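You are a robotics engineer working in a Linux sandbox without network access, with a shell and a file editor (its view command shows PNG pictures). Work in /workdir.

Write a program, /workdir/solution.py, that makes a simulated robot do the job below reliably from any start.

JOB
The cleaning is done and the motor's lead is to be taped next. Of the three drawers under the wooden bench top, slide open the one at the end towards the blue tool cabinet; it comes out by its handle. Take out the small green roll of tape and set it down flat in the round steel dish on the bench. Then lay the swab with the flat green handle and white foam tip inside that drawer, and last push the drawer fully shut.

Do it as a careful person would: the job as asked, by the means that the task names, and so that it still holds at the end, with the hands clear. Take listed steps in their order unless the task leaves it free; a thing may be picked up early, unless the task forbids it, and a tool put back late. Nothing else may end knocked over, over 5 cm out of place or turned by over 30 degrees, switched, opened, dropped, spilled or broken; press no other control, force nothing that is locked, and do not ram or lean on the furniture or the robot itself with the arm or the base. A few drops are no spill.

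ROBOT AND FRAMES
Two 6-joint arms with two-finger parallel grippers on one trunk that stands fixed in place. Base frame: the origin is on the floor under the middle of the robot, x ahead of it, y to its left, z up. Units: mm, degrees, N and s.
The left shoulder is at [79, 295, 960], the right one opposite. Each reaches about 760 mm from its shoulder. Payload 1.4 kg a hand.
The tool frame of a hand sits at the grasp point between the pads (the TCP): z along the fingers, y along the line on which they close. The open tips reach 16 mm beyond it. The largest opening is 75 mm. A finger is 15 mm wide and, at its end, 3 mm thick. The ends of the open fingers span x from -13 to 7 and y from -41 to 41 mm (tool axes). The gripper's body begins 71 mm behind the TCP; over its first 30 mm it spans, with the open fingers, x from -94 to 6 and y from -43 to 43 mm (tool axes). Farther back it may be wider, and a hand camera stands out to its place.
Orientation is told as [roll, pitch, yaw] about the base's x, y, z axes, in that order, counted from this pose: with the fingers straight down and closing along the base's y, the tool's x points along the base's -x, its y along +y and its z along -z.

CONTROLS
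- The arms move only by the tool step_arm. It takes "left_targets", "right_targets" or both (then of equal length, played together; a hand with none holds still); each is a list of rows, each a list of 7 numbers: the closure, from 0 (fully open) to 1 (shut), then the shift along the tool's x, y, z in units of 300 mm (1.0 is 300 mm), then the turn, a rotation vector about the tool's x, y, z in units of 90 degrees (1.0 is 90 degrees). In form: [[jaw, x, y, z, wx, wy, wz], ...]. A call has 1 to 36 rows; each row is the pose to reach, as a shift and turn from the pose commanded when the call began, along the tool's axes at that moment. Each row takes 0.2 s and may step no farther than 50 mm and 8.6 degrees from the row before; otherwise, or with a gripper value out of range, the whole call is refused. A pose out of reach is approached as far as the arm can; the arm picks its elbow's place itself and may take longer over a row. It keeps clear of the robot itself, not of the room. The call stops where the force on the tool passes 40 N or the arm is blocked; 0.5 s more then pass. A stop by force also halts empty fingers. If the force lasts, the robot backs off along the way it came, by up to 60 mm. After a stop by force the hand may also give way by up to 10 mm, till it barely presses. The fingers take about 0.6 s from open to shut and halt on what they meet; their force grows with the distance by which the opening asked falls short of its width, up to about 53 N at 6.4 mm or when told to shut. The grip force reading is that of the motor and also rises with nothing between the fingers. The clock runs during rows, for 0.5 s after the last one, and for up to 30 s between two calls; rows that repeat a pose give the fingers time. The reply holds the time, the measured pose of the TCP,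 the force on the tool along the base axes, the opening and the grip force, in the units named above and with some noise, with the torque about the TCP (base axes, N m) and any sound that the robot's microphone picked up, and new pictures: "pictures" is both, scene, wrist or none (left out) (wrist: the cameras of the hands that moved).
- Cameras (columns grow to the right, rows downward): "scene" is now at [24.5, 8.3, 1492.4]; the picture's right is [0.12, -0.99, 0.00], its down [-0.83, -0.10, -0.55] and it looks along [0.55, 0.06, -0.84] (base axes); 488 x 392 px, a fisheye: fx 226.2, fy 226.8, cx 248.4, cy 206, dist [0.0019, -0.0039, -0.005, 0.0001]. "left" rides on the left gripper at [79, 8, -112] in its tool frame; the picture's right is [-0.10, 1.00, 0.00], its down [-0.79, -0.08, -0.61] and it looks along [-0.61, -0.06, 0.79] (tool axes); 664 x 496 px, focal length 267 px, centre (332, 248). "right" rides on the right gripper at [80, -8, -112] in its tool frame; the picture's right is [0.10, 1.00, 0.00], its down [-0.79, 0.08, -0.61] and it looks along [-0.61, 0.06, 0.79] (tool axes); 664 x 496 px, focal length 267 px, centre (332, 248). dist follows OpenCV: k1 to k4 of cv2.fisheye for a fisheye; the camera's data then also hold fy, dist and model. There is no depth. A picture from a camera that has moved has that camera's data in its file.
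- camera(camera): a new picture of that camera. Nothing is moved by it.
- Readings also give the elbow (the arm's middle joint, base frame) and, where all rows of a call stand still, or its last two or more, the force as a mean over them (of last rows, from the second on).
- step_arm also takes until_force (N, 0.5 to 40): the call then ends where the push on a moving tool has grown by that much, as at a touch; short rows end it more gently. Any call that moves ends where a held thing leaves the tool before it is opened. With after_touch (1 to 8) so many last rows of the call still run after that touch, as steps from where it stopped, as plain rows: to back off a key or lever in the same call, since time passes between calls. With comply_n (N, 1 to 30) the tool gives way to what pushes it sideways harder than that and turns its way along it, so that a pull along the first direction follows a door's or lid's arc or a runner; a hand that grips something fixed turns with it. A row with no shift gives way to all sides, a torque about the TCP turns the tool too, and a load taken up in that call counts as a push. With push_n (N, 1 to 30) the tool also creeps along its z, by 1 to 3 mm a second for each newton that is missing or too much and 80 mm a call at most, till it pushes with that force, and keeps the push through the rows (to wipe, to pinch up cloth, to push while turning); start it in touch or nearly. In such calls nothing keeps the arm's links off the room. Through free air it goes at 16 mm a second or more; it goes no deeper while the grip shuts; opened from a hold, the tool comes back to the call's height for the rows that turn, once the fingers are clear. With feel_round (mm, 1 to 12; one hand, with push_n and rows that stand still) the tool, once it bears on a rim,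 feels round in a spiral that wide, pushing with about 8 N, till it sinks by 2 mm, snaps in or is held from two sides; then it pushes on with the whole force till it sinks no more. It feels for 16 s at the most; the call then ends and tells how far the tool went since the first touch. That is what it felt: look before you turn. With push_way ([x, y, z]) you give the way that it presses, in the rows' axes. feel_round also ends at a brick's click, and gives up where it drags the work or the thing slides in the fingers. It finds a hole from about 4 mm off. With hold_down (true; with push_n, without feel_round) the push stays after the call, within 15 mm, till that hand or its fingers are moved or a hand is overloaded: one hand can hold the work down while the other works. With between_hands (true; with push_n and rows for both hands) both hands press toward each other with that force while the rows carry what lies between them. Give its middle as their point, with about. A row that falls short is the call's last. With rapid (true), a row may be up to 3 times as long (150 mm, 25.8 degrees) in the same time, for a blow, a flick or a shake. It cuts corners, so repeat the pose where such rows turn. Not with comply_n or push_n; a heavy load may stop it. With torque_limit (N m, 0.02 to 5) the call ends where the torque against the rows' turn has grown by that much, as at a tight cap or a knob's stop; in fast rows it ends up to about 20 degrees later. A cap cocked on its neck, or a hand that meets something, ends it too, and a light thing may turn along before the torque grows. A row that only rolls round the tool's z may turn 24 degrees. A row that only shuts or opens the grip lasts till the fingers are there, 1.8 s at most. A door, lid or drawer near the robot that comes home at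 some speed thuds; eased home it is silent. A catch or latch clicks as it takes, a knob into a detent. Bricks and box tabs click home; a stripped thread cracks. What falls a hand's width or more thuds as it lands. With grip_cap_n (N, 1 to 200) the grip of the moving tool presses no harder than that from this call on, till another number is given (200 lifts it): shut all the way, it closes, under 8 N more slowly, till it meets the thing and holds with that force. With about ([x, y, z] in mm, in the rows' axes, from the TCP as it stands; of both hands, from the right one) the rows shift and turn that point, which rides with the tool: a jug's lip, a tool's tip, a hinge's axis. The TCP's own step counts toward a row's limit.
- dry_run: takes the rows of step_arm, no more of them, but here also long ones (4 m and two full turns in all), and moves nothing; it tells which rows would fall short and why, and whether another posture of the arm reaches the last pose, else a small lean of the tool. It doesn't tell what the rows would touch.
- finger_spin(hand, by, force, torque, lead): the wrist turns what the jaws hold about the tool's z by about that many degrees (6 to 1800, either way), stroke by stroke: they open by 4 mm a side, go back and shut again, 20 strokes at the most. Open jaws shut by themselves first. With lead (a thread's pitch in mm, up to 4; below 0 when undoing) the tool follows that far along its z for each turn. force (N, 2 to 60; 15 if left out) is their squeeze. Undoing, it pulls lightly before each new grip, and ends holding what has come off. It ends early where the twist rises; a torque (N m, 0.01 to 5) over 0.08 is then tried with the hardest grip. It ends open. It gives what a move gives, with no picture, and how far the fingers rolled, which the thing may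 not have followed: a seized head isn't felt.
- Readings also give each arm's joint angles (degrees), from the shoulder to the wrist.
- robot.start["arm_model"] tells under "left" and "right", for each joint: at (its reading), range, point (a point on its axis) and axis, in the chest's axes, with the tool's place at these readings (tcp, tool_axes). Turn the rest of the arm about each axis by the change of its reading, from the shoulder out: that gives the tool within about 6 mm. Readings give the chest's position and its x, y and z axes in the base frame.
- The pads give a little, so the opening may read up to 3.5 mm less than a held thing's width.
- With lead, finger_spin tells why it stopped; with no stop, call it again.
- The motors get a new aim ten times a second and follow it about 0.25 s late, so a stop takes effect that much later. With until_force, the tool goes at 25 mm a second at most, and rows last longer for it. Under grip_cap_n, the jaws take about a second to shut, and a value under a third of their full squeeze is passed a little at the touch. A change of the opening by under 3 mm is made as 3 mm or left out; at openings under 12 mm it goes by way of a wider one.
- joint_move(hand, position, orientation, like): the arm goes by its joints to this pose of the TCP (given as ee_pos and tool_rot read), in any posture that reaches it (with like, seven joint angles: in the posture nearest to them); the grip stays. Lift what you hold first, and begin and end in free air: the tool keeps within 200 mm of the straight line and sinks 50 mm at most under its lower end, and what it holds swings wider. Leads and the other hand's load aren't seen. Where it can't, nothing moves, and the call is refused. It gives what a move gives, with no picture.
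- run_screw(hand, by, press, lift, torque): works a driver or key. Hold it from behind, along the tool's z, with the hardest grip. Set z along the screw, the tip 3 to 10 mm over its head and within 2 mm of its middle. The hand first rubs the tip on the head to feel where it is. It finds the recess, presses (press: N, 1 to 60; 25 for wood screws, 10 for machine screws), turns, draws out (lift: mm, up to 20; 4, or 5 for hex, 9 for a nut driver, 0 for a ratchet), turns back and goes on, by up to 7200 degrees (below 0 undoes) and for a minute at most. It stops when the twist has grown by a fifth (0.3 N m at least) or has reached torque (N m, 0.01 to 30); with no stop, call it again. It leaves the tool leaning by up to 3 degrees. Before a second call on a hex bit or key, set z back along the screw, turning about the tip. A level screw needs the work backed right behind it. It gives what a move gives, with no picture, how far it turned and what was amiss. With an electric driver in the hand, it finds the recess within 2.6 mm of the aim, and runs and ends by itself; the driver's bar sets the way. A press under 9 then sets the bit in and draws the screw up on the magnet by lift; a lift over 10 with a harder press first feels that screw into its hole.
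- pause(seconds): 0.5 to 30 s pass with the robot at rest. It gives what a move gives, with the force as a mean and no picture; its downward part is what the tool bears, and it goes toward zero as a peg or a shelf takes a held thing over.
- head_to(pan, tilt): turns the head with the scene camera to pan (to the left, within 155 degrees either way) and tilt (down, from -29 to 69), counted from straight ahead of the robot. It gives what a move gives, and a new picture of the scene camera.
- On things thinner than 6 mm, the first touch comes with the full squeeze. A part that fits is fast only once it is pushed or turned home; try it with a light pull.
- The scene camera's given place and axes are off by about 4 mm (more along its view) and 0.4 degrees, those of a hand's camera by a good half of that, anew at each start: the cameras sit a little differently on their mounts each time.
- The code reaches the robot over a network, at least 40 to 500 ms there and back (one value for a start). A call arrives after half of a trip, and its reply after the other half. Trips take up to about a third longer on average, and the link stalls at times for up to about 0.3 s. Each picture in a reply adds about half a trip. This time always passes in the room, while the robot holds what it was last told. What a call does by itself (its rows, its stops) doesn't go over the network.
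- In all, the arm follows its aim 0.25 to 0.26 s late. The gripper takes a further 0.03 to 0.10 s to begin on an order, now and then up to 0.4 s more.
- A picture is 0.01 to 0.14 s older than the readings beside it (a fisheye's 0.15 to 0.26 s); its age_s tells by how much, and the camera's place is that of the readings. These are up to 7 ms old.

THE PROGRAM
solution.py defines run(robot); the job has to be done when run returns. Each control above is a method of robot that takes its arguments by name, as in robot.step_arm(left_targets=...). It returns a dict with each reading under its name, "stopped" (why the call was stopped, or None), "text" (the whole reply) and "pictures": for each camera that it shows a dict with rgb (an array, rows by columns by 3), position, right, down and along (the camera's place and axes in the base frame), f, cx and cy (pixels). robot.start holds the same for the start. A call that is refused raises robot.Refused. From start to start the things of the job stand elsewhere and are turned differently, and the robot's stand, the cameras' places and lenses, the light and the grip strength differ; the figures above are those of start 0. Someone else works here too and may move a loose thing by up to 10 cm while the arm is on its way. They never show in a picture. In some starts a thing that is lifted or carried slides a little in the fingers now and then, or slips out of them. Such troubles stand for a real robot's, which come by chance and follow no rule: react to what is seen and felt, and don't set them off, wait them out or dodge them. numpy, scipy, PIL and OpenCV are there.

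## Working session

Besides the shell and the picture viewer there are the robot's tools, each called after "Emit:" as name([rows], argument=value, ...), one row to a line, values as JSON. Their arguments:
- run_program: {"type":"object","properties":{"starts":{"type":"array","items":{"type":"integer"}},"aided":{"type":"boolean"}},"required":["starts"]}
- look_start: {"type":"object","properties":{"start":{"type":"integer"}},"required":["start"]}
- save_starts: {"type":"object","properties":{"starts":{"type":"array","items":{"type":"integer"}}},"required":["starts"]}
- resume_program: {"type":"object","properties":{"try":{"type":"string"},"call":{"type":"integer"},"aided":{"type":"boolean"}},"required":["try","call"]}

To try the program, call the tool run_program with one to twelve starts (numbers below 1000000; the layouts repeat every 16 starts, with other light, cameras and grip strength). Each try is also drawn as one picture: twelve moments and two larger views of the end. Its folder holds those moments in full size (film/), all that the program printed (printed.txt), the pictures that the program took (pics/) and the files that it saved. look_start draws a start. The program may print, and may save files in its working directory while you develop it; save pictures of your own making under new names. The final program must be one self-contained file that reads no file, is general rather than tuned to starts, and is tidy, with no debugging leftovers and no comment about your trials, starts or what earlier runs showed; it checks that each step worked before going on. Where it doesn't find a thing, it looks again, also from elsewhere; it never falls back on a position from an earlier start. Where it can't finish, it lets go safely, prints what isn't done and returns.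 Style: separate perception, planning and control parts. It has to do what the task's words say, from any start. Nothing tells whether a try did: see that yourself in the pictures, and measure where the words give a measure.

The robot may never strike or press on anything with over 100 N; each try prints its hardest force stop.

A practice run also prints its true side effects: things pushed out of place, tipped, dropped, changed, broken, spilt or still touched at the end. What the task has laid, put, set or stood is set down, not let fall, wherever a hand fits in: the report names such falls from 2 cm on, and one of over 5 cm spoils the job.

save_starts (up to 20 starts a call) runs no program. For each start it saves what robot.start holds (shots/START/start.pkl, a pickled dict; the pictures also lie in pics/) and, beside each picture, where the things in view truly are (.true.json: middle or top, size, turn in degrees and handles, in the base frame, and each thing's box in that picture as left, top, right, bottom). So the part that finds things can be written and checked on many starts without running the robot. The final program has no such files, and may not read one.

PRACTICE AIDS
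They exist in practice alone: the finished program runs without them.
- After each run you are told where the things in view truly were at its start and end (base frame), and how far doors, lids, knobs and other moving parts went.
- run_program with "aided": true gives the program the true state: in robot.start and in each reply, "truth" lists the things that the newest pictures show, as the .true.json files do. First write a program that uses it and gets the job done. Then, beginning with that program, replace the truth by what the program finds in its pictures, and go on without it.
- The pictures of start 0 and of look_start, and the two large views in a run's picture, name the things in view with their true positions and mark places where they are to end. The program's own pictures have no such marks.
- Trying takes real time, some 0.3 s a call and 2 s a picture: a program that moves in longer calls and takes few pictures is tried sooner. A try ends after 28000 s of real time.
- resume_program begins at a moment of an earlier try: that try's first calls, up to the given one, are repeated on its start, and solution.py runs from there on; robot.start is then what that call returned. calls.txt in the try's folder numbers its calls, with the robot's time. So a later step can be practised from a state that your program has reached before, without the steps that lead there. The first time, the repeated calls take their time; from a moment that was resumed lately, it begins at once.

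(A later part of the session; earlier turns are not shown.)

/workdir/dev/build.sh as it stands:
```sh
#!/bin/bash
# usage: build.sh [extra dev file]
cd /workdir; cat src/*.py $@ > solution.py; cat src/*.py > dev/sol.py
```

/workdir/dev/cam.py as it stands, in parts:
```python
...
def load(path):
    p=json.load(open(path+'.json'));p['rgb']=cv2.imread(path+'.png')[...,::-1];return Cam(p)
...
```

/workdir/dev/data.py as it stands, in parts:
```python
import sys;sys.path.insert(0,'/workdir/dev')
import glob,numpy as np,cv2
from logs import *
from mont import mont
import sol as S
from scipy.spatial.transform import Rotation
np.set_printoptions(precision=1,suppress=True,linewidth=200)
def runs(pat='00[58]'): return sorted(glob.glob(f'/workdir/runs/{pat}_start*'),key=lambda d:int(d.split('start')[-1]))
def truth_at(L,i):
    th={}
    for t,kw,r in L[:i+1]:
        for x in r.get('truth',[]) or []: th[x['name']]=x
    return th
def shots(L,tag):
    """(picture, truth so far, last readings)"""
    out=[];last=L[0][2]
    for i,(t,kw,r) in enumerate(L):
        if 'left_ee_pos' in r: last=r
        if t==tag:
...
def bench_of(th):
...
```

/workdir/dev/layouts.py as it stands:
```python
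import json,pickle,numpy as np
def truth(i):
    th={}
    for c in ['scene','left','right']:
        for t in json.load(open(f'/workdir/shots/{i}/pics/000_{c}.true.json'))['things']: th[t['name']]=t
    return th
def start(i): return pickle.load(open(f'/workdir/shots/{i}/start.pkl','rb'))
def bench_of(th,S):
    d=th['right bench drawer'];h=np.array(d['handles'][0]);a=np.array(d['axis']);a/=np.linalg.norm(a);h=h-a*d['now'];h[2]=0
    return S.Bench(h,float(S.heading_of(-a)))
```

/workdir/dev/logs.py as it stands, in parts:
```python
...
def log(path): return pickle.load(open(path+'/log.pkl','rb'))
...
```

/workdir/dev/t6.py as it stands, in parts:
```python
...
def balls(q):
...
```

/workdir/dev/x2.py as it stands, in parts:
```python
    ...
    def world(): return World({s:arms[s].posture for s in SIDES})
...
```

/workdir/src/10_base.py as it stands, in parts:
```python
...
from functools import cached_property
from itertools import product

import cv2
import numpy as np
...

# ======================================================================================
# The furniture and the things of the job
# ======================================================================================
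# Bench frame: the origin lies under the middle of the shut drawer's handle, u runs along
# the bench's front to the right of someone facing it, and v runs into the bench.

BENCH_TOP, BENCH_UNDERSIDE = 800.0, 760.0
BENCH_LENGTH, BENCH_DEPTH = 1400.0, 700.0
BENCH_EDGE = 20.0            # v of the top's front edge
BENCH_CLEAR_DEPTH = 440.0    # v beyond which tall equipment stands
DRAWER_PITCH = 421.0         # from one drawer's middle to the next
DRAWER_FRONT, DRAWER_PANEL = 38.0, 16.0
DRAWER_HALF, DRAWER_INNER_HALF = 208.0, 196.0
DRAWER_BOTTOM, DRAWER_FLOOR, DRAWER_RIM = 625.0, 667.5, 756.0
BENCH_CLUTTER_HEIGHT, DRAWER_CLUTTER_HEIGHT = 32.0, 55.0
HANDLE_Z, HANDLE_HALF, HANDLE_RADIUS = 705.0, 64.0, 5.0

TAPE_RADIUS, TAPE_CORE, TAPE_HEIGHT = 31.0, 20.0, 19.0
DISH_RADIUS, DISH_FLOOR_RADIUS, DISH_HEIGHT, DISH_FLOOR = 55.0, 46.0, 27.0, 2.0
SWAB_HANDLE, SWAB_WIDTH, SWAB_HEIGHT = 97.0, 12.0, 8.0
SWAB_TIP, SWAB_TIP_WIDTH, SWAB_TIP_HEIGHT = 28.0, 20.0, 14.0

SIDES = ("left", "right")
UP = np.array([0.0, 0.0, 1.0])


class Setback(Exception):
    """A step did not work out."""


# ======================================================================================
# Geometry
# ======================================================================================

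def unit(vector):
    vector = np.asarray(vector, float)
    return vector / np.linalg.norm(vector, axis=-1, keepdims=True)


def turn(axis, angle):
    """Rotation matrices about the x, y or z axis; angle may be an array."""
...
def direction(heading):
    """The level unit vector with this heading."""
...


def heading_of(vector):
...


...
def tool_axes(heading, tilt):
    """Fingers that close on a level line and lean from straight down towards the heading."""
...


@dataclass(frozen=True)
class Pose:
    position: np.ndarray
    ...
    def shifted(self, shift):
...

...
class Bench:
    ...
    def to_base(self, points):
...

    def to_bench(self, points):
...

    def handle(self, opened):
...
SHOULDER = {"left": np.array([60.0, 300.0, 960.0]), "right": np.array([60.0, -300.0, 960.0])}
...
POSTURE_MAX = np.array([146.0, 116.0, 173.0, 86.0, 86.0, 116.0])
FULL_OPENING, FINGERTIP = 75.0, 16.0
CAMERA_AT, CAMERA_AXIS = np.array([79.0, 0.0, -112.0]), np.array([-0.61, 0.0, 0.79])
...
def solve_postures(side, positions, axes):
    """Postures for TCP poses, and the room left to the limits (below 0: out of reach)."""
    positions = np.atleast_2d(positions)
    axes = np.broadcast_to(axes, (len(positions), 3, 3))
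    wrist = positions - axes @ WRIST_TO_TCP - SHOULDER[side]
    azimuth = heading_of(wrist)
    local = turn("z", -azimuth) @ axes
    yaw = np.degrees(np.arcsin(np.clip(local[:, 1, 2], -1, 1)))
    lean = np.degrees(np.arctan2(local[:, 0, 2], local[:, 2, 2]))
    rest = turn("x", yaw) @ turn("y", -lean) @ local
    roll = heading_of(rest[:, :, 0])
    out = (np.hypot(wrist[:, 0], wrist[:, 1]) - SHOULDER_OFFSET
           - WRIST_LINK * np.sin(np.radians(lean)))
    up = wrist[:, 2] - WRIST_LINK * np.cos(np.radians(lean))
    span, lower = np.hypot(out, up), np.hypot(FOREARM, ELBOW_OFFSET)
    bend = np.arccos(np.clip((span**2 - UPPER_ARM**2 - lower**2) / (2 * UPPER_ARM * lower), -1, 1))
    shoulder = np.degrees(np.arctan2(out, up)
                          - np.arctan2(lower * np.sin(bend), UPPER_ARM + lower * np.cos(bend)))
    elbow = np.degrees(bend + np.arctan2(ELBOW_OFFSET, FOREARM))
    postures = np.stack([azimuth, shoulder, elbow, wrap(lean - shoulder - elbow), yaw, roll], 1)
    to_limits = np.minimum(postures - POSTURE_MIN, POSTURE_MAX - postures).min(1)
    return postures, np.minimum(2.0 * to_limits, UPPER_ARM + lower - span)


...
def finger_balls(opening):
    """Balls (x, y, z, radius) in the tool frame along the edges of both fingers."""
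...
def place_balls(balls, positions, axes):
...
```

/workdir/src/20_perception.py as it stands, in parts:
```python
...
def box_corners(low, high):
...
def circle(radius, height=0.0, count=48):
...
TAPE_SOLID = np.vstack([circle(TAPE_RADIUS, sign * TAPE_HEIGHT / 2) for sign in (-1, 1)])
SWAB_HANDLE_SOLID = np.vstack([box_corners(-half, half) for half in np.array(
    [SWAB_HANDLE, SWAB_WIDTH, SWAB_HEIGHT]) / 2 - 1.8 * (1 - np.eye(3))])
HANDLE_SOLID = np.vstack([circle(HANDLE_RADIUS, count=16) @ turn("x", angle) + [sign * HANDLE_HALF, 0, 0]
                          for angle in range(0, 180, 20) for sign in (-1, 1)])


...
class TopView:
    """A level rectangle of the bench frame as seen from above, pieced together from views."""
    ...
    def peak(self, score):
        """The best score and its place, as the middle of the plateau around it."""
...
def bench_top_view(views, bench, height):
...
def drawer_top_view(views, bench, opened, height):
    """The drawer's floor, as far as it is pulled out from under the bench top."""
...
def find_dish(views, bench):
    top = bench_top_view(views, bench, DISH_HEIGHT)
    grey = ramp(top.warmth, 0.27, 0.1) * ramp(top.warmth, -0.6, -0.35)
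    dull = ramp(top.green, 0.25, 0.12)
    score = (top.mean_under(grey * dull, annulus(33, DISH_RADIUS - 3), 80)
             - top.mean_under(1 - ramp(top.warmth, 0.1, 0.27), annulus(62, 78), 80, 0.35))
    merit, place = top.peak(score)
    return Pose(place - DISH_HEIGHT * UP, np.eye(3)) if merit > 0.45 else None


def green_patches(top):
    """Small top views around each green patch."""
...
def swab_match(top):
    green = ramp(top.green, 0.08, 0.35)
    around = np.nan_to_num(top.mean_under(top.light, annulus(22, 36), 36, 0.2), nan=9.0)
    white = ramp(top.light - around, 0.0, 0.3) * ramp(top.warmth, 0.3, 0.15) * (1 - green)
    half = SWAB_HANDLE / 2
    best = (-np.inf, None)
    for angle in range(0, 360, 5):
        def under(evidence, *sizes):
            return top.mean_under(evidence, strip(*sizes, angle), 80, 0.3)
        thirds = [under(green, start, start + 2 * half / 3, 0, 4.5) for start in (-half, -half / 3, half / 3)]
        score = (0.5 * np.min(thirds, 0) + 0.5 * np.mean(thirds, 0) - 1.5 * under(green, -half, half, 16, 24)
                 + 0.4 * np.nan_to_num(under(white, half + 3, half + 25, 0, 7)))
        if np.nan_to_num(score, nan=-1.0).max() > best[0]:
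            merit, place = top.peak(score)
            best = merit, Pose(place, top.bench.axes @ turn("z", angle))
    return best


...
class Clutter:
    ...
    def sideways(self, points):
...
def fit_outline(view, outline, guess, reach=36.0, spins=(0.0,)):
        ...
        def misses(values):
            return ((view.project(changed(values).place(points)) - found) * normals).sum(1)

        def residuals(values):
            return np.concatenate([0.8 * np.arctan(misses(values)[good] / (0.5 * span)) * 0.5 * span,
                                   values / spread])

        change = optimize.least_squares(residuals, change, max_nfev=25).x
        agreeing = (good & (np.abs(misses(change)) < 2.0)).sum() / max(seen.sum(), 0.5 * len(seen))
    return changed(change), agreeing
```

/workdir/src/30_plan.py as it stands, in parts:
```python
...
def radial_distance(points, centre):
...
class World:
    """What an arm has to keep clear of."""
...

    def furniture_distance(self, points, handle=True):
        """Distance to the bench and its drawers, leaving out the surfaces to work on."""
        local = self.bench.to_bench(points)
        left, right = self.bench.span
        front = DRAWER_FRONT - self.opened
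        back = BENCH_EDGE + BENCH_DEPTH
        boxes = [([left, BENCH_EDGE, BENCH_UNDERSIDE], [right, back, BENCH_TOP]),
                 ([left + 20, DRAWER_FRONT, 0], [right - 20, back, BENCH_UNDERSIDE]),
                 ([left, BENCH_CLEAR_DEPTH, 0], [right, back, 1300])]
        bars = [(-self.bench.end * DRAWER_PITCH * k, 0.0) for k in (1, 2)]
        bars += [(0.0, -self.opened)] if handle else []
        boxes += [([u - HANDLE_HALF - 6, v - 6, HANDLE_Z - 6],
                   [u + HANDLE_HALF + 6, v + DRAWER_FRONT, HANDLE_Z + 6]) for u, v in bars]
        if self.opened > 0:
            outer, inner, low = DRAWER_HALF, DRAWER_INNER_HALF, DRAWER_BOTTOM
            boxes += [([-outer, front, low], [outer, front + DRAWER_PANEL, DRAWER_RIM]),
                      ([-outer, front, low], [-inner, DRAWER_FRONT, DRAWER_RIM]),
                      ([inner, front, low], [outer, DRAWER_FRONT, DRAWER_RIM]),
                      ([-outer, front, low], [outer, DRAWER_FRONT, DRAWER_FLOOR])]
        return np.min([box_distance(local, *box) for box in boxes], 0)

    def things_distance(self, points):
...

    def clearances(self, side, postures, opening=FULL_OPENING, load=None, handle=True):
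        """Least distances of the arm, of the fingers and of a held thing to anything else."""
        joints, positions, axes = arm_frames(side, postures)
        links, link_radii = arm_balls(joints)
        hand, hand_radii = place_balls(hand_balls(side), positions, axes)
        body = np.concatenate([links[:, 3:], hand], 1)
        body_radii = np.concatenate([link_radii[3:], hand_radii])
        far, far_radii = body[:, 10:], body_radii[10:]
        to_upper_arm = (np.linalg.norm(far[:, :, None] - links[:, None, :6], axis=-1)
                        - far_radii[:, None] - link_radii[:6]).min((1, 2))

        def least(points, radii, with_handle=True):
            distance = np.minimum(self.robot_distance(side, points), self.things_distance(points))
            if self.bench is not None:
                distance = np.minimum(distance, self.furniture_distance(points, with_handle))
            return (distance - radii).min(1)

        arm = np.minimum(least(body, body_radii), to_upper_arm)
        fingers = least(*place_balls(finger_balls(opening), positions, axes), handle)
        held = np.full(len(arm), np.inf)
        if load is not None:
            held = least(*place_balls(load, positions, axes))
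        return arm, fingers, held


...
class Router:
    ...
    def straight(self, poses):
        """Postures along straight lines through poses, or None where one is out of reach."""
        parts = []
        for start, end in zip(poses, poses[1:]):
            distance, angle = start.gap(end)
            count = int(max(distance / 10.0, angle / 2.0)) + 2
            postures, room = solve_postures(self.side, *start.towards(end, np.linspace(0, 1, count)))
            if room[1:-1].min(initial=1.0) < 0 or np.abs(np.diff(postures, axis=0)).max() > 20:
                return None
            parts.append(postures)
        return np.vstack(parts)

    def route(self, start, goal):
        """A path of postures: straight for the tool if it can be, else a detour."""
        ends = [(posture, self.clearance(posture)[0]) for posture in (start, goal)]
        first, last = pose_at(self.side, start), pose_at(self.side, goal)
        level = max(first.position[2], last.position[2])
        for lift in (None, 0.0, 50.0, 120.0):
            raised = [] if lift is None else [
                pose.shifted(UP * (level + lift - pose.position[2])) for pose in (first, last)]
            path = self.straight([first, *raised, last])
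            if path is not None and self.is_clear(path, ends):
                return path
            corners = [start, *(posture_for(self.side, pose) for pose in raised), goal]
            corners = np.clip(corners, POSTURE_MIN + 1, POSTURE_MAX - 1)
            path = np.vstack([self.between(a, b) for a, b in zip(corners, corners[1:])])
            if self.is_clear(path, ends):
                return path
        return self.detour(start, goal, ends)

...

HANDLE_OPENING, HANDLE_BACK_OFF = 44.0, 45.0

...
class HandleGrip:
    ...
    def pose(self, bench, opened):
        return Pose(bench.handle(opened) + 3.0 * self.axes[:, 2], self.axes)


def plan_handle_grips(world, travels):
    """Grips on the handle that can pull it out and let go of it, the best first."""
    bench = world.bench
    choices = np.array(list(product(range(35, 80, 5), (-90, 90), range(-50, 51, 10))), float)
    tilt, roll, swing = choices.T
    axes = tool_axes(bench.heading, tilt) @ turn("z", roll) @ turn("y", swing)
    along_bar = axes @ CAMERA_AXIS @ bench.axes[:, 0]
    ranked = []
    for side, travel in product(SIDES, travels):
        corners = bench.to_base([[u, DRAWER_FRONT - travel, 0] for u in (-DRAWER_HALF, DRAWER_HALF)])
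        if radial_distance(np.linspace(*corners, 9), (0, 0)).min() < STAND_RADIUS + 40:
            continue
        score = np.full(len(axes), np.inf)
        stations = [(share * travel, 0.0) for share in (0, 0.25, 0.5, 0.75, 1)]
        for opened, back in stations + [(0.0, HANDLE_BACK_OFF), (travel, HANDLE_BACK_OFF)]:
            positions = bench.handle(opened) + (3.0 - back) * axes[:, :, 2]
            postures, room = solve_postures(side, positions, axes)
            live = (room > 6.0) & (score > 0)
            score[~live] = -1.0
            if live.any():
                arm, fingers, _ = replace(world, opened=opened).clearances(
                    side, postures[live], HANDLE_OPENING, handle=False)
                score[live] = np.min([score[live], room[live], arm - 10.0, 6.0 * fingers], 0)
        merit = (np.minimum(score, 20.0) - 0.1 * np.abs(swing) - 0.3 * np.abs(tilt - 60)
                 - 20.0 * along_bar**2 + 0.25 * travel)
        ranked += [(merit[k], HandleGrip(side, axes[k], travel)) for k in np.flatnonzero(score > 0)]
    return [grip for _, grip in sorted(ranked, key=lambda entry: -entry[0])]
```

```bash
cd /workdir && sed -i 's/705.0, 64.0, 5.0/705.0, 66.0, 5.0/' src/10_base.py && python3 - <<'E'
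s=open('/workdir/src/10_base.py').read()
s=s.replace("DISH_RADIUS, DISH_FLOOR_RADIUS, DISH_HEIGHT, DISH_FLOOR = 55.0, 46.0, 27.0, 2.0","DISH_RADIUS, DISH_FLOOR_RADIUS, DISH_HEIGHT, DISH_FLOOR = 55.0, 49.0, 27.0, 2.0")
s=s.replace("SWAB_HANDLE, SWAB_WIDTH, SWAB_HEIGHT = 97.0, 12.0, 8.0\nSWAB_TIP, SWAB_TIP_WIDTH, SWAB_TIP_HEIGHT = 28.0, 20.0, 14.0","SWAB_HALF, SWAB_NECK = 62.5, 34.5      # from its middle to its ends and to its foam tip\nSWAB_WIDTH, SWAB_HEIGHT = 12.0, 8.0    # of its handle")
open('/workdir/src/10_base.py','w').write(s)

s=open('/workdir/src/20_perception.py').read()
s=s.replace('''SWAB_HANDLE_SOLID = np.vstack([box_corners(-half, half) for half in np.array(
    [SWAB_HANDLE, SWAB_WIDTH, SWAB_HEIGHT]) / 2 - 1.8 * (1 - np.eye(3))])
''','''SWAB_HANDLE_SOLID = np.vstack([
    box_corners(np.array([-SWAB_HALF, -SWAB_WIDTH / 2, -SWAB_HEIGHT / 2]) + bevel,
                np.array([SWAB_NECK, SWAB_WIDTH / 2, SWAB_HEIGHT / 2]) - bevel)
    for bevel in 1.8 * (1 - np.eye(3))])
''')
s=s.replace('''    half = SWAB_HANDLE / 2
''','''    marks = np.linspace(-SWAB_HALF, SWAB_NECK, 4)
''')
s=s.replace('''        thirds = [under(green, start, start + 2 * half / 3, 0, 4.5) for start in (-half, -half / 3, half / 3)]
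        score = (0.5 * np.min(thirds, 0) + 0.5 * np.mean(thirds, 0) - 1.5 * under(green, -half, half, 16, 24)
                 + 0.4 * np.nan_to_num(under(white, half + 3, half + 25, 0, 7)))''','''        thirds = [under(green, start, end, 0, 4.5) for start, end in zip(marks, marks[1:])]
        score = (0.5 * np.min(thirds, 0) + 0.5 * np.mean(thirds, 0)
                 - 1.5 * under(green, -SWAB_HALF, SWAB_NECK, 16, 24)
                 + 0.4 * np.nan_to_num(under(white, SWAB_NECK + 3, SWAB_HALF - 3, 0, 7)))''')
s=s.replace('''    merit, place = top.peak(score)
    return merit, Pose(place - 5.0 * UP, np.eye(3))''','''    merit, place = top.peak(score)
    return merit, Pose(place, np.eye(3))''')
s=s.replace("max(seen.sum(), 0.5 * len(seen))","max(seen.sum(), 0.25 * len(seen))")
s=s.replace('''@dataclass(frozen=True)
class Clutter:''','''def find_thing(thing, views, bench, opened):
    """The pose of the tape or the swab on the bench top or in the drawer, or None."""
    tops = [bench_top_view(views, bench, thing.seen_at)]
    tops += [drawer_top_view(views, bench, opened, thing.seen_at)] if opened else []
    matches = [thing.match(patch) for top in tops for patch in green_patches(top)]
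    merit, pose = max(matches, key=lambda match: match[0], default=(0.0, None))
    return pose.shifted((thing.rest - thing.seen_at) * UP) if merit > thing.least_match else None


@dataclass(frozen=True)
class Clutter:''')
s+='''

# ======================================================================================
# Perception: the two loose things
# ======================================================================================

@dataclass(frozen=True, eq=False)
class Thing:
    name: str
    match: Callable          # finds it in a top view
    least_match: float
    seen_at: float           # height at which it shows in a top view
    outline: Callable        # finds it close up
    spins: tuple
    marks: np.ndarray        # points of it that a hand's camera should see
    balls: np.ndarray        # what it fills
    rest: float              # height of its origin as it lies
    width: float             # between the pads
    opening: float           # of the fingers that come for it
    gripped_at: np.ndarray   # its origin in the tool frame
    least_tilt: float        # of the tool that holds it
    most_slant: float        # of itself when it is set down
    is_round: bool


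TAPE = Thing(
    "tape", tape_match, 0.4, 15.0, tape_outline, (0.0,), circle(TAPE_RADIUS, TAPE_HEIGHT / 2, 10),
    np.vstack([np.c_[circle(TAPE_RADIUS - 5, z, 12), np.full(12, 5.0)] for z in (-4.5, 4.5)]),
    TAPE_HEIGHT / 2, 2 * TAPE_RADIUS, FULL_OPENING, np.array([-2.0, 0.0, 9.0]), -40.0, 20.0, True)
SWAB = Thing(
    "swab", swab_match, 0.65, 7.0, swab_outline, (-9.0, -4.5, 0.0, 4.5, 9.0),
    np.outer(np.linspace(-50, 50, 5), [1, 0, 0]) + 4 * UP,
    np.array([(x, y, 0.0, 6.0) for x in np.linspace(6 - SWAB_HALF, SWAB_HALF - 6, 9) for y in (-4, 4)]),
    6.0, SWAB_WIDTH, 36.0, np.array([0.0, 0.0, 11.0]), -20.0, 10.0, False)
'''
open('/workdir/src/20_perception.py','w').write(s)
s=open('/workdir/src/10_base.py').read()
s=s.replace("from itertools import product\n","from itertools import product\nfrom typing import Callable\n")
open('/workdir/src/10_base.py','w').write(s)

s=open('/workdir/src/30_plan.py').read()
s=s.replace('''    def furniture_distance(self, points, handle=True):
        """Distance to the bench and its drawers, leaving out the surfaces to work on."""''','''    def furniture_distance(self, points, working=False):
        """Distance to the bench and its drawers. What works may touch the handle and the surfaces."""
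        sink = 30.0 if working else 0.0''')
s=s.replace("[right, back, BENCH_TOP]),","[right, back, BENCH_TOP - sink]),")
s=s.replace("bars += [(0.0, -self.opened)] if handle else []","bars += [] if working else [(0.0, -self.opened)]")
s=s.replace("[outer, DRAWER_FRONT, DRAWER_FLOOR])]","[outer, DRAWER_FRONT, DRAWER_FLOOR - sink])]")
s=s.replace("load=None, handle=True):","load=None, working=False):")
s=s.replace('''        def least(points, radii, with_handle=True):''','''        def least(points, radii, may_touch):''').replace("self.furniture_distance(points, with_handle)","self.furniture_distance(points, may_touch)")
s=s.replace("least(body, body_radii), to_upper_arm","least(body, body_radii, False), to_upper_arm").replace("positions, axes), handle)","positions, axes), working)").replace("held = least(*place_balls(load, positions, axes))","held = least(*place_balls(load, positions, axes), working)")
s=s.replace("HANDLE_OPENING, handle=False)","HANDLE_OPENING, working=True)")
s=s.replace("room[1:-1].min(initial=1.0) < 0 or","room[1:-1].min(initial=9.0) < min(3.0, *room[[0, -1]]) - 0.5 or")
s=s.replace("POSTURE_MIN + 1, POSTURE_MAX - 1","POSTURE_MIN, POSTURE_MAX")
s=s.replace("HANDLE_OPENING, HANDLE_BACK_OFF = 44.0, 45.0","HANDLE_OPENING, HANDLE_DEPTH, HANDLE_BACK_OFF, HANDLE_LOOK = 44.0, 4.0, 38.0, 70.0")
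s=s.replace("bench.handle(opened) + 3.0 * self.axes[:, 2]","bench.handle(opened) + HANDLE_DEPTH * self.axes[:, 2]")
s=s.replace("[(0.0, HANDLE_BACK_OFF), (travel, HANDLE_BACK_OFF)]","[(0.0, HANDLE_LOOK), (travel, HANDLE_BACK_OFF)]").replace("(3.0 - back)","(HANDLE_DEPTH - back)")
s=s.replace("arm - 10.0, 6.0 * fingers","arm - 14.0, 6.0 * fingers")
s+='''

# ======================================================================================
# Planning: taking things and setting them down
# ======================================================================================
# The tool comes straight down on a place, with its fingers closing on a level line. A
# thing keeps its angle to the tool, so it is set down at about the tilt it was taken at.

TILTS = np.arange(-40.0, 61.0, 5.0)
HEADINGS = np.arange(0.0, 360.0, 15.0)
HOVERS = (50.0, 70.0, 90.0, 110.0, 130.0)


@dataclass(frozen=True)
class Station:
    """Where an arm takes a thing or sets it down, and the height to look from before."""
    side: str
    tool: Pose
    place: np.ndarray
    hover: float


class Stations:
    """The cost of working at each of some places and headings, by arm and by tilt."""

    def __init__(self, world, thing, places, headings, costs=0.0, marks=None, margin=None):
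        """marks are to be seen from above the place; margin is wanted round a held thing."""
        self.world, self.thing, self.marks, self.margin = world, thing, marks, margin
        self.places = np.broadcast_to(places, (len(headings), 3))
        self.headings = headings
        self.axes = tool_axes(headings[:, None], TILTS)
        self.positions = self.places[:, None] - self.axes @ thing.gripped_at
        fingers = finger_balls(thing.opening)
        lowest = (self.axes[..., 2, :] @ fingers[:, :3].T - fingers[:, 3]).min(-1) + self.positions[..., 2]
        self.positions[..., 2] += np.maximum(self.places[:, 2:] - thing.rest + 1.0 - lowest, 0)
        rated = [self.rate(side) for side in SIDES]
        self.cost = np.array([cost for cost, _ in rated]) + np.reshape(costs, (-1, 1))
        self.hover = np.array([hover for _, hover in rated])
        self.cost[..., TILTS < thing.least_tilt] = np.inf

    def rate(self, side):
        positions, axes = self.positions.reshape(-1, 3), self.axes.reshape(-1, 3, 3)
        postures, room = solve_postures(side, positions, axes)
        cost = (0.5 * np.maximum(18 - room, 0) + 0.08 * np.abs(np.tile(TILTS, len(self.places)))
                + 0.015 * np.abs(postures[:, 4:]).sum(1))
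        hover = np.zeros(len(cost))
        live = np.flatnonzero(room > 4.0)
        for height in (0.0, 25.0, *HOVERS):
            if not len(live):
                break
            postures, room = solve_postures(side, positions[live] + height * UP, axes[live])
            arm, fingers, _ = self.world.clearances(side, postures, self.thing.opening, working=height < 50)
            held = self.held_clearance(live, height)
            clear = (room > 2.0) & (arm > 2.0) & (fingers > -3.0) & (held > -3.0)
            if height == 0:
                cost[live] += (0.6 * np.maximum(22 - arm, 0) + 1.5 * np.maximum(10 - fingers, 0)
                               + np.maximum((self.margin or 0.0) - held, 0))
            if height == 25 and self.margin is None:
                cost[live] += 25.0 * np.maximum(0.9 - self.share_seen(live, height), 0)
            ready = clear & (height >= 50) & (np.min([arm, fingers, held], 0) > 22.0)
            ready[ready] = self.share_seen(live[ready], height) >= (0.8 if self.margin is None else 0.5)
            hover[live[ready]] = height
            live = live[clear & ~ready]
        shape = self.positions.shape[:2]
        return np.where(hover > 0, cost + 0.02 * hover, np.inf).reshape(shape), hover.reshape(shape)

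    def spread(self, points, indices):
        """Points of the thing at the places of these tool poses."""
        place = indices // len(TILTS)
        return self.places[place, None] + points @ np.swapaxes(turn("z", self.headings[place]), 1, 2)

    def held_clearance(self, indices, height):
        if self.margin is None:
            return np.full(len(indices), np.inf)
        points = self.spread(self.thing.balls[:, :3], indices) + height * UP
        distance = np.minimum(self.world.furniture_distance(points, height < 50),
                              self.world.things_distance(points))
        return (distance - self.thing.balls[:, 3]).min(1)

    def share_seen(self, indices, height):
        """How much of the marks the hand's camera sees past the furniture and the hand's load."""
        if self.marks is None or not len(indices):
            return np.ones(len(indices))
        axes = self.axes.reshape(-1, 3, 3)[indices]
        camera = (self.positions.reshape(-1, 3)[indices] + height * UP + axes @ CAMERA_AT)[:, None]
        sight = self.spread(self.marks, indices) - camera
        local = sight @ axes
        angle = np.degrees(np.arctan2(-local[..., 0], local[..., 2]))
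        seen = (angle > -2.0) & (angle < (50.0 if self.margin is None else 21.0))
        at_rim = np.clip((DRAWER_RIM - camera[..., 2]) / np.minimum(sight[..., 2], -1.0), 0, 1)
        u, v, z = np.moveaxis(self.world.bench.to_bench(camera + at_rim[..., None] * sight), -1, 0)
        past_walls = ((np.abs(u) < DRAWER_INNER_HALF) & (v < BENCH_EDGE)
                      & (v > DRAWER_FRONT + DRAWER_PANEL - self.world.opened))
        return (seen & (past_walls | (z > BENCH_TOP))).mean(1)

    def station(self, side, place, tilt):
        return Station(SIDES[side], Pose(self.positions[place, tilt], self.axes[place, tilt]),
                       self.places[place], self.hover[side, place, tilt])


def slant_costs(thing):
    """By the tool's tilt at taking and at setting down."""
    slant = np.abs(TILTS[:, None] - TILTS)
    return np.where(slant <= thing.most_slant, 10.0 * (slant / thing.most_slant)**2, np.inf)


def pair_up(thing, takes, sets, places=slice(None)):
    """The cost of the cheapest way from one set of stations to another, and its two stations."""
    allowed = np.full(sets.cost.shape, np.inf)
    allowed[:, places] = sets.cost[:, places]
    total = takes.cost.min(1)[:, :, None] + slant_costs(thing) + allowed.min(1)[:, None, :]
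    side, first, second = np.unravel_index(total.argmin(), total.shape)
    return (total.min(), takes.station(side, takes.cost[side, :, first].argmin(), first),
            sets.station(side, allowed[side, :, second].argmin(), second))


def taking_stations(world, thing, pose):
    headings = HEADINGS if thing.is_round else heading_of(pose.axes[:, 0]) + np.array([0.0, 180.0])
    return Stations(world, thing, pose.position, headings, marks=thing.marks)


def dish_stations(world):
    """In the middle of the dish if it can be, else nearer to the robot or a little higher."""
    options = np.array(list(product((0.0, 6.0, 12.0), (0.0, 5.0, 10.0), HEADINGS)))
    nearer, higher, headings = options.T
    shoulder = min(SHOULDER.values(), key=lambda base: radial_distance(base, world.dish))
    places = (world.dish + np.outer(nearer, direction(heading_of(shoulder - world.dish)))
              + np.outer(DISH_FLOOR + TAPE.rest + higher, UP))
    rim = circle(DISH_RADIUS, DISH_HEIGHT - DISH_FLOOR - TAPE.rest, 16)
    return Stations(world, TAPE, places, headings, 0.4 * nearer + 1.2 * higher, rim, margin=5.0)


def drawer_stations(world, thing):
    """On the freest parts of the drawer's floor."""
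    front = DRAWER_FRONT + DRAWER_PANEL - world.opened
    options = np.array(list(product(np.arange(-160.0, 161.0, 20.0), np.arange(front + 25, -30.0, 15.0),
                                    HEADINGS[HEADINGS < 180])))
    places = world.bench.to_base(np.c_[options[:, :2], np.full(len(options), DRAWER_FLOOR + thing.rest)])
    headings = options[:, 2] + world.bench.heading
    points = places[:, None] + thing.balls[:, :3] @ np.swapaxes(turn("z", headings), 1, 2)
    free = np.minimum(world.furniture_distance(points, True), world.things_distance(points)).min(1)
    free = np.minimum(free, 32.0) + np.random.default_rng(0).uniform(0, 6, len(free))
    best = np.argsort(-free)[:120]
    return Stations(world, thing, np.tile(places[best], (2, 1)),
                    np.concatenate([headings[best], headings[best] + 180]), margin=26.0)


def resting_places(world, thing, clutter):
    """Free places on the bench top, those nearest to both arms first."""
    left, right = world.bench.span
    u, v = np.meshgrid(np.arange(left + 75, right - 74, 45.0), np.arange(BENCH_EDGE + 60, 340.0, 45.0))
    places = world.bench.to_base(np.dstack([u, v, np.full(u.shape, BENCH_TOP + thing.rest)])).reshape(-1, 3)
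    free = (world.things_distance(places - 10 * UP) > 60.0) & (clutter.sideways(places) > 60.0)
    far = np.max([radial_distance(places, base) for base in SHOULDER.values()], 0)
    return places[free][np.argsort(far[free])[:24]]


def plan_move(world, thing, pose, goal, clutter):
    """Where to take a thing and where to set it down, and whether that is its goal.

    If no single grip does well, it is set down on the bench, for another grip or the other arm.
    """
    takes = taking_stations(world, thing, pose)
    cost, take, put = pair_up(thing, takes, goal)
    places = resting_places(world, thing, clutter)
    if cost > 30.0 and len(places) and np.isfinite([takes.cost.min(), goal.cost.min()]).all():
        count = len(HEADINGS)
        rests = Stations(world, thing, np.repeat(places, count, 0), np.tile(HEADINGS, len(places)), margin=25.0)
        onward = (slant_costs(thing) + goal.cost.min(1)[:, None, :]).min(2)
        inward = (takes.cost.min(1)[:, :, None] + slant_costs(thing)).min(1)
        lie = np.arange(len(places) * count)
        lie = lie // count if thing.is_round else lie // count * count + lie % (count // 2)
        legs = [ndimage.minimum((rests.cost + other[:, None]).min((0, 2)), lie, np.unique(lie))
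                for other in (inward, onward)]
        total = legs[0] + legs[1]
        if total.min() + 8.0 < cost:
            return (*pair_up(thing, takes, rests, lie == np.unique(lie)[total.argmin()])[1:], False)
    if not np.isfinite(cost):
        raise Setback(f"no arm can bring the {thing.name} to its place")
    return take, put, True
'''
open('/workdir/src/30_plan.py','w').write(s)
E
dev/build.sh; cat > dev/sim.py <<'E'
from data import *
from layouts import truth
from dataclasses import replace
import time,pickle
def fake(b,us,vs,z,discs,height):
    top=S.TopView([],b,us,vs,z);m=np.zeros(top.u.shape,bool)
    for c,r in discs: m|=S.radial_distance(top.points,c)<r
    return S.Clutter(top,m,height)
def tape_uv():
    out={}
    for d in runs():
        L=log(d);th=truth_at(L,len(L))
        if 'insulating tape' in th:
            b=bench_of(th);out[int(d.split('start')[-1])%16]=b.to_bench(th['insulating tape']['centre'])+[0,th['right bench drawer']['now'],0]
    return out
try: UV=pickle.load(open('/workdir/dev/uv.pkl','rb'))
except Exception: UV=tape_uv();pickle.dump(UV,open('/workdir/dev/uv.pkl','wb'))
def desc(st):
    q,room=S.solve_postures(st.side,st.tool.position,st.tool.axes);z=st.tool.axes[:,2];y=st.tool.axes[:,1];hd=S.heading_of(y)-90
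    return f"{st.side[0]} t{np.degrees(np.arctan2(z@S.direction(hd),-z[2])):.0f} r{S.radial_distance(st.place,S.SHOULDER[st.side]):.0f} roll{q[0,5]:.0f} room{room[0]:.0f} hov{st.hover:.0f}"
def worlds(b,opened,dish,other):
    cb=fake(b,b.span,(20,560),805,[(b.to_base([u,313,0]),14) for u in range(-440,-320,10)]+[(b.to_base([100,500,0]),115)]+other,832)
    cd=fake(b,(-196,196),(54-opened,60),675,[(b.to_base([-102,138-opened,0]),60),(b.to_base([99,257-opened,0]),62),(b.to_base([-71,278-opened,0]),45)],722)
    return S.World(S.PARKED,b,opened,(cb,cd),dish),cb
def trial(b,tape,dish,swab,oiler,travels=(310,290,270,250,230),verbose=True):
    gs=S.plan_handle_grips(S.World(S.PARKED,b),travels)
    if not gs: return 'NO HANDLE'
    g=gs[0];opened=g.travel-6;out=f"{g.side[0]}{g.travel}"
    for thing,P in ((S.TAPE,S.Pose(b.to_base(tape-[0,opened,0]),np.eye(3))),(S.SWAB,swab)):
        other=oiler+([(swab.place([x,0,0]),12) for x in range(-60,61,10)] if thing is S.TAPE else [])
        W,cb=worlds(b,opened,dish,other);t0=time.time()
        goal=S.dish_stations(W) if thing is S.TAPE else S.drawer_stations(W,thing)
        out+=f"\n    {thing.name}:"
        for k in range(3):
            try: take,put,final=S.plan_move(W,thing,P,goal,cb)
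            except S.Setback as e: out+=f" FAIL take {S.taking_stations(W,thing,P).cost.min():.0f} goal {goal.cost.min():.0f}";break
            out+=f" [{desc(take)} > {desc(put)}]"
            if final: out+=f" c{S.pair_up(thing,S.taking_stations(W,thing,P),goal)[0]:.0f}";break
            out+=f" c{S.taking_stations(W,thing,P).cost.min():.0f}"
            P=S.Pose(put.place,S.turn('z',S.heading_of(put.tool.axes[:,1])-90))
        out+=f" {time.time()-t0:.0f}s"
    return out
def layout(i):
    th=truth(i);b=bench_of(th);dish=np.array(th['steel parts dish']['centre'])*[1,1,0]+[0,0,800]
    sw=S.Pose(np.array(th['foam swab']['centre'])*[1,1,0]+[0,0,806],S.turn('z',th['foam swab']['yaw']))
    o=th.get('felt oiler');oil=[(np.array(o['centre'])+x*S.direction(o['yaw']),11) for x in range(-65,66,10)] if o else []
    return b,UV.get(i,np.array([140,110,677.])),dish,sw,oil
if __name__=='__main__':
    for i in map(int,sys.argv[1:]): print(i,trial(*layout(i)),flush=True)
E
cd dev; python3 sim.py 0 >/tmp/a; (python3 sim.py 1 2 3 4 5 6 7 >>/tmp/a &  python3 sim.py 8 9 10 11 12 13 14 15 > /tmp/b; wait); cat /tmp/a /tmp/b
```

```text
0 r310
    tape: [l t30 r582 roll39 room20 hov50 > l t40 r633 roll4 room26 hov70] c30 5s
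    swab: [l t25 r405 roll52 room113 hov50 > l t25 r570 roll40 room15 hov50] c9 2s
1 l310
    tape: [l t0 r268 roll-37 room91 hov50 > l t0 r438 roll1 room45 hov50] c2 [l t50 r438 roll1 room78 hov50 > l t50 r683 roll-4 room14 hov50] c39 16s
    swab: [l t0 r468 roll-38 room25 hov50 > l t0 r266 roll-1 room96 hov50] c3 6s
2 l290
    tape: [r t10 r507 roll-27 room31 hov50 > r t15 r528 roll-7 room22 hov50] c2 [r t45 r528 roll-6 room140 hov50 > r t45 r656 roll-5 room23 hov50] c26 3s
    swab: [r t15 r520 roll-26 room25 hov50 > r t15 r529 roll31 room26 hov50] c5 6s
3 r310
    tape: [l t45 r651 roll25 room8 hov50 > l t35 r599 roll-5 room39 hov70] c47 11s
    swab: [l t35 r376 roll61 room109 hov50 > l t35 r612 roll17 room25 hov50] c21 7s
4 r310
    tape: [l t40 r604 roll-18 room49 hov70 > l t55 r702 roll-0 room13 hov50] c66 18s
    swab: [l t55 r654 roll-34 room14 hov50 > l t50 r627 roll33 room31 hov50] c24 2s
5 l310
    tape: [r t30 r464 roll-106 room21 hov110 > r t40 r628 roll-0 room31 hov70] c43 4s
    swab: [r t5 r423 roll-32 room69 hov50 > r t5 r491 roll2 room22 hov50] c5 4s
6 l310
    tape: [l t0 r480 roll-65 room38 hov90 > l t5 r358 roll6 room87 hov90] c11 5s
    swab: [l t0 r316 roll24 room85 hov50 > l t0 r461 roll26 room35 hov50] c3 2s
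7 r310
    tape: FAIL take 27 goal 19 3s
    swab: [l t45 r527 roll-42 room104 hov50 > l t50 r658 roll23 room17 hov70] c48 4s
8 l270
    tape: FAIL take 1 goal inf 2s
    swab: [r t0 r469 roll-78 room48 hov50 > r t0 r459 roll-3 room32 hov50] c3 6s
9 r310
    tape: [r t30 r540 roll37 room63 hov50 > r t50 r675 roll-4 room23 hov50] c3 [l t45 r544 roll-3 room134 hov50 > l t50 r678 roll15 room11 hov50] c36 20s
    swab: [l t5 r469 roll18 room36 hov50 > l t5 r466 roll-55 room48 hov50] c2 [r t50 r673 roll2 room26 hov50 > r t50 r572 roll26 room96 hov110] c23 12s
10 r310
    tape: [l t45 r665 roll-5 room11 hov70 > l t50 r682 roll13 room9 hov50] c44 10s
    swab: FAIL take inf goal 5 4s
11 l290
    tape: [r t-10 r415 roll32 room49 hov110 > r t-5 r446 roll-23 room24 hov50] c8 [r t45 r446 roll3 room92 hov50 > r t45 r648 roll-1 room31 hov50] c26 11s
    swab: [r t40 r634 roll-18 room17 hov50 > r t40 r549 roll28 room94 hov50] c10 4s
12 l290
    tape: [r t20 r503 roll-96 room28 hov50 > r t40 r640 roll-1 room19 hov70] c33 2s
    swab: [r t30 r505 roll-19 room104 hov50 > r t30 r582 roll35 room22 hov50] c9 3s
13 l310
    tape: [r t30 r464 roll-106 room21 hov110 > r t30 r595 roll2 room21 hov70] c35 2s
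    swab: [r t5 r431 roll-51 room66 hov50 > r t5 r491 roll2 room22 hov50] c5 3s
14 l290
    tape: [r t30 r454 roll-86 room60 hov50 > r t45 r665 roll-2 room15 hov50] c48 1s
    swab: [r t10 r509 roll-26 room17 hov50 > r t10 r509 roll1 room27 hov50] c5 4s
15 l310
    tape: FAIL take 13 goal inf 1s
    swab: [r t20 r531 roll-36 room30 hov50 > r t20 r491 roll-16 room86 hov50] c6 5s
```

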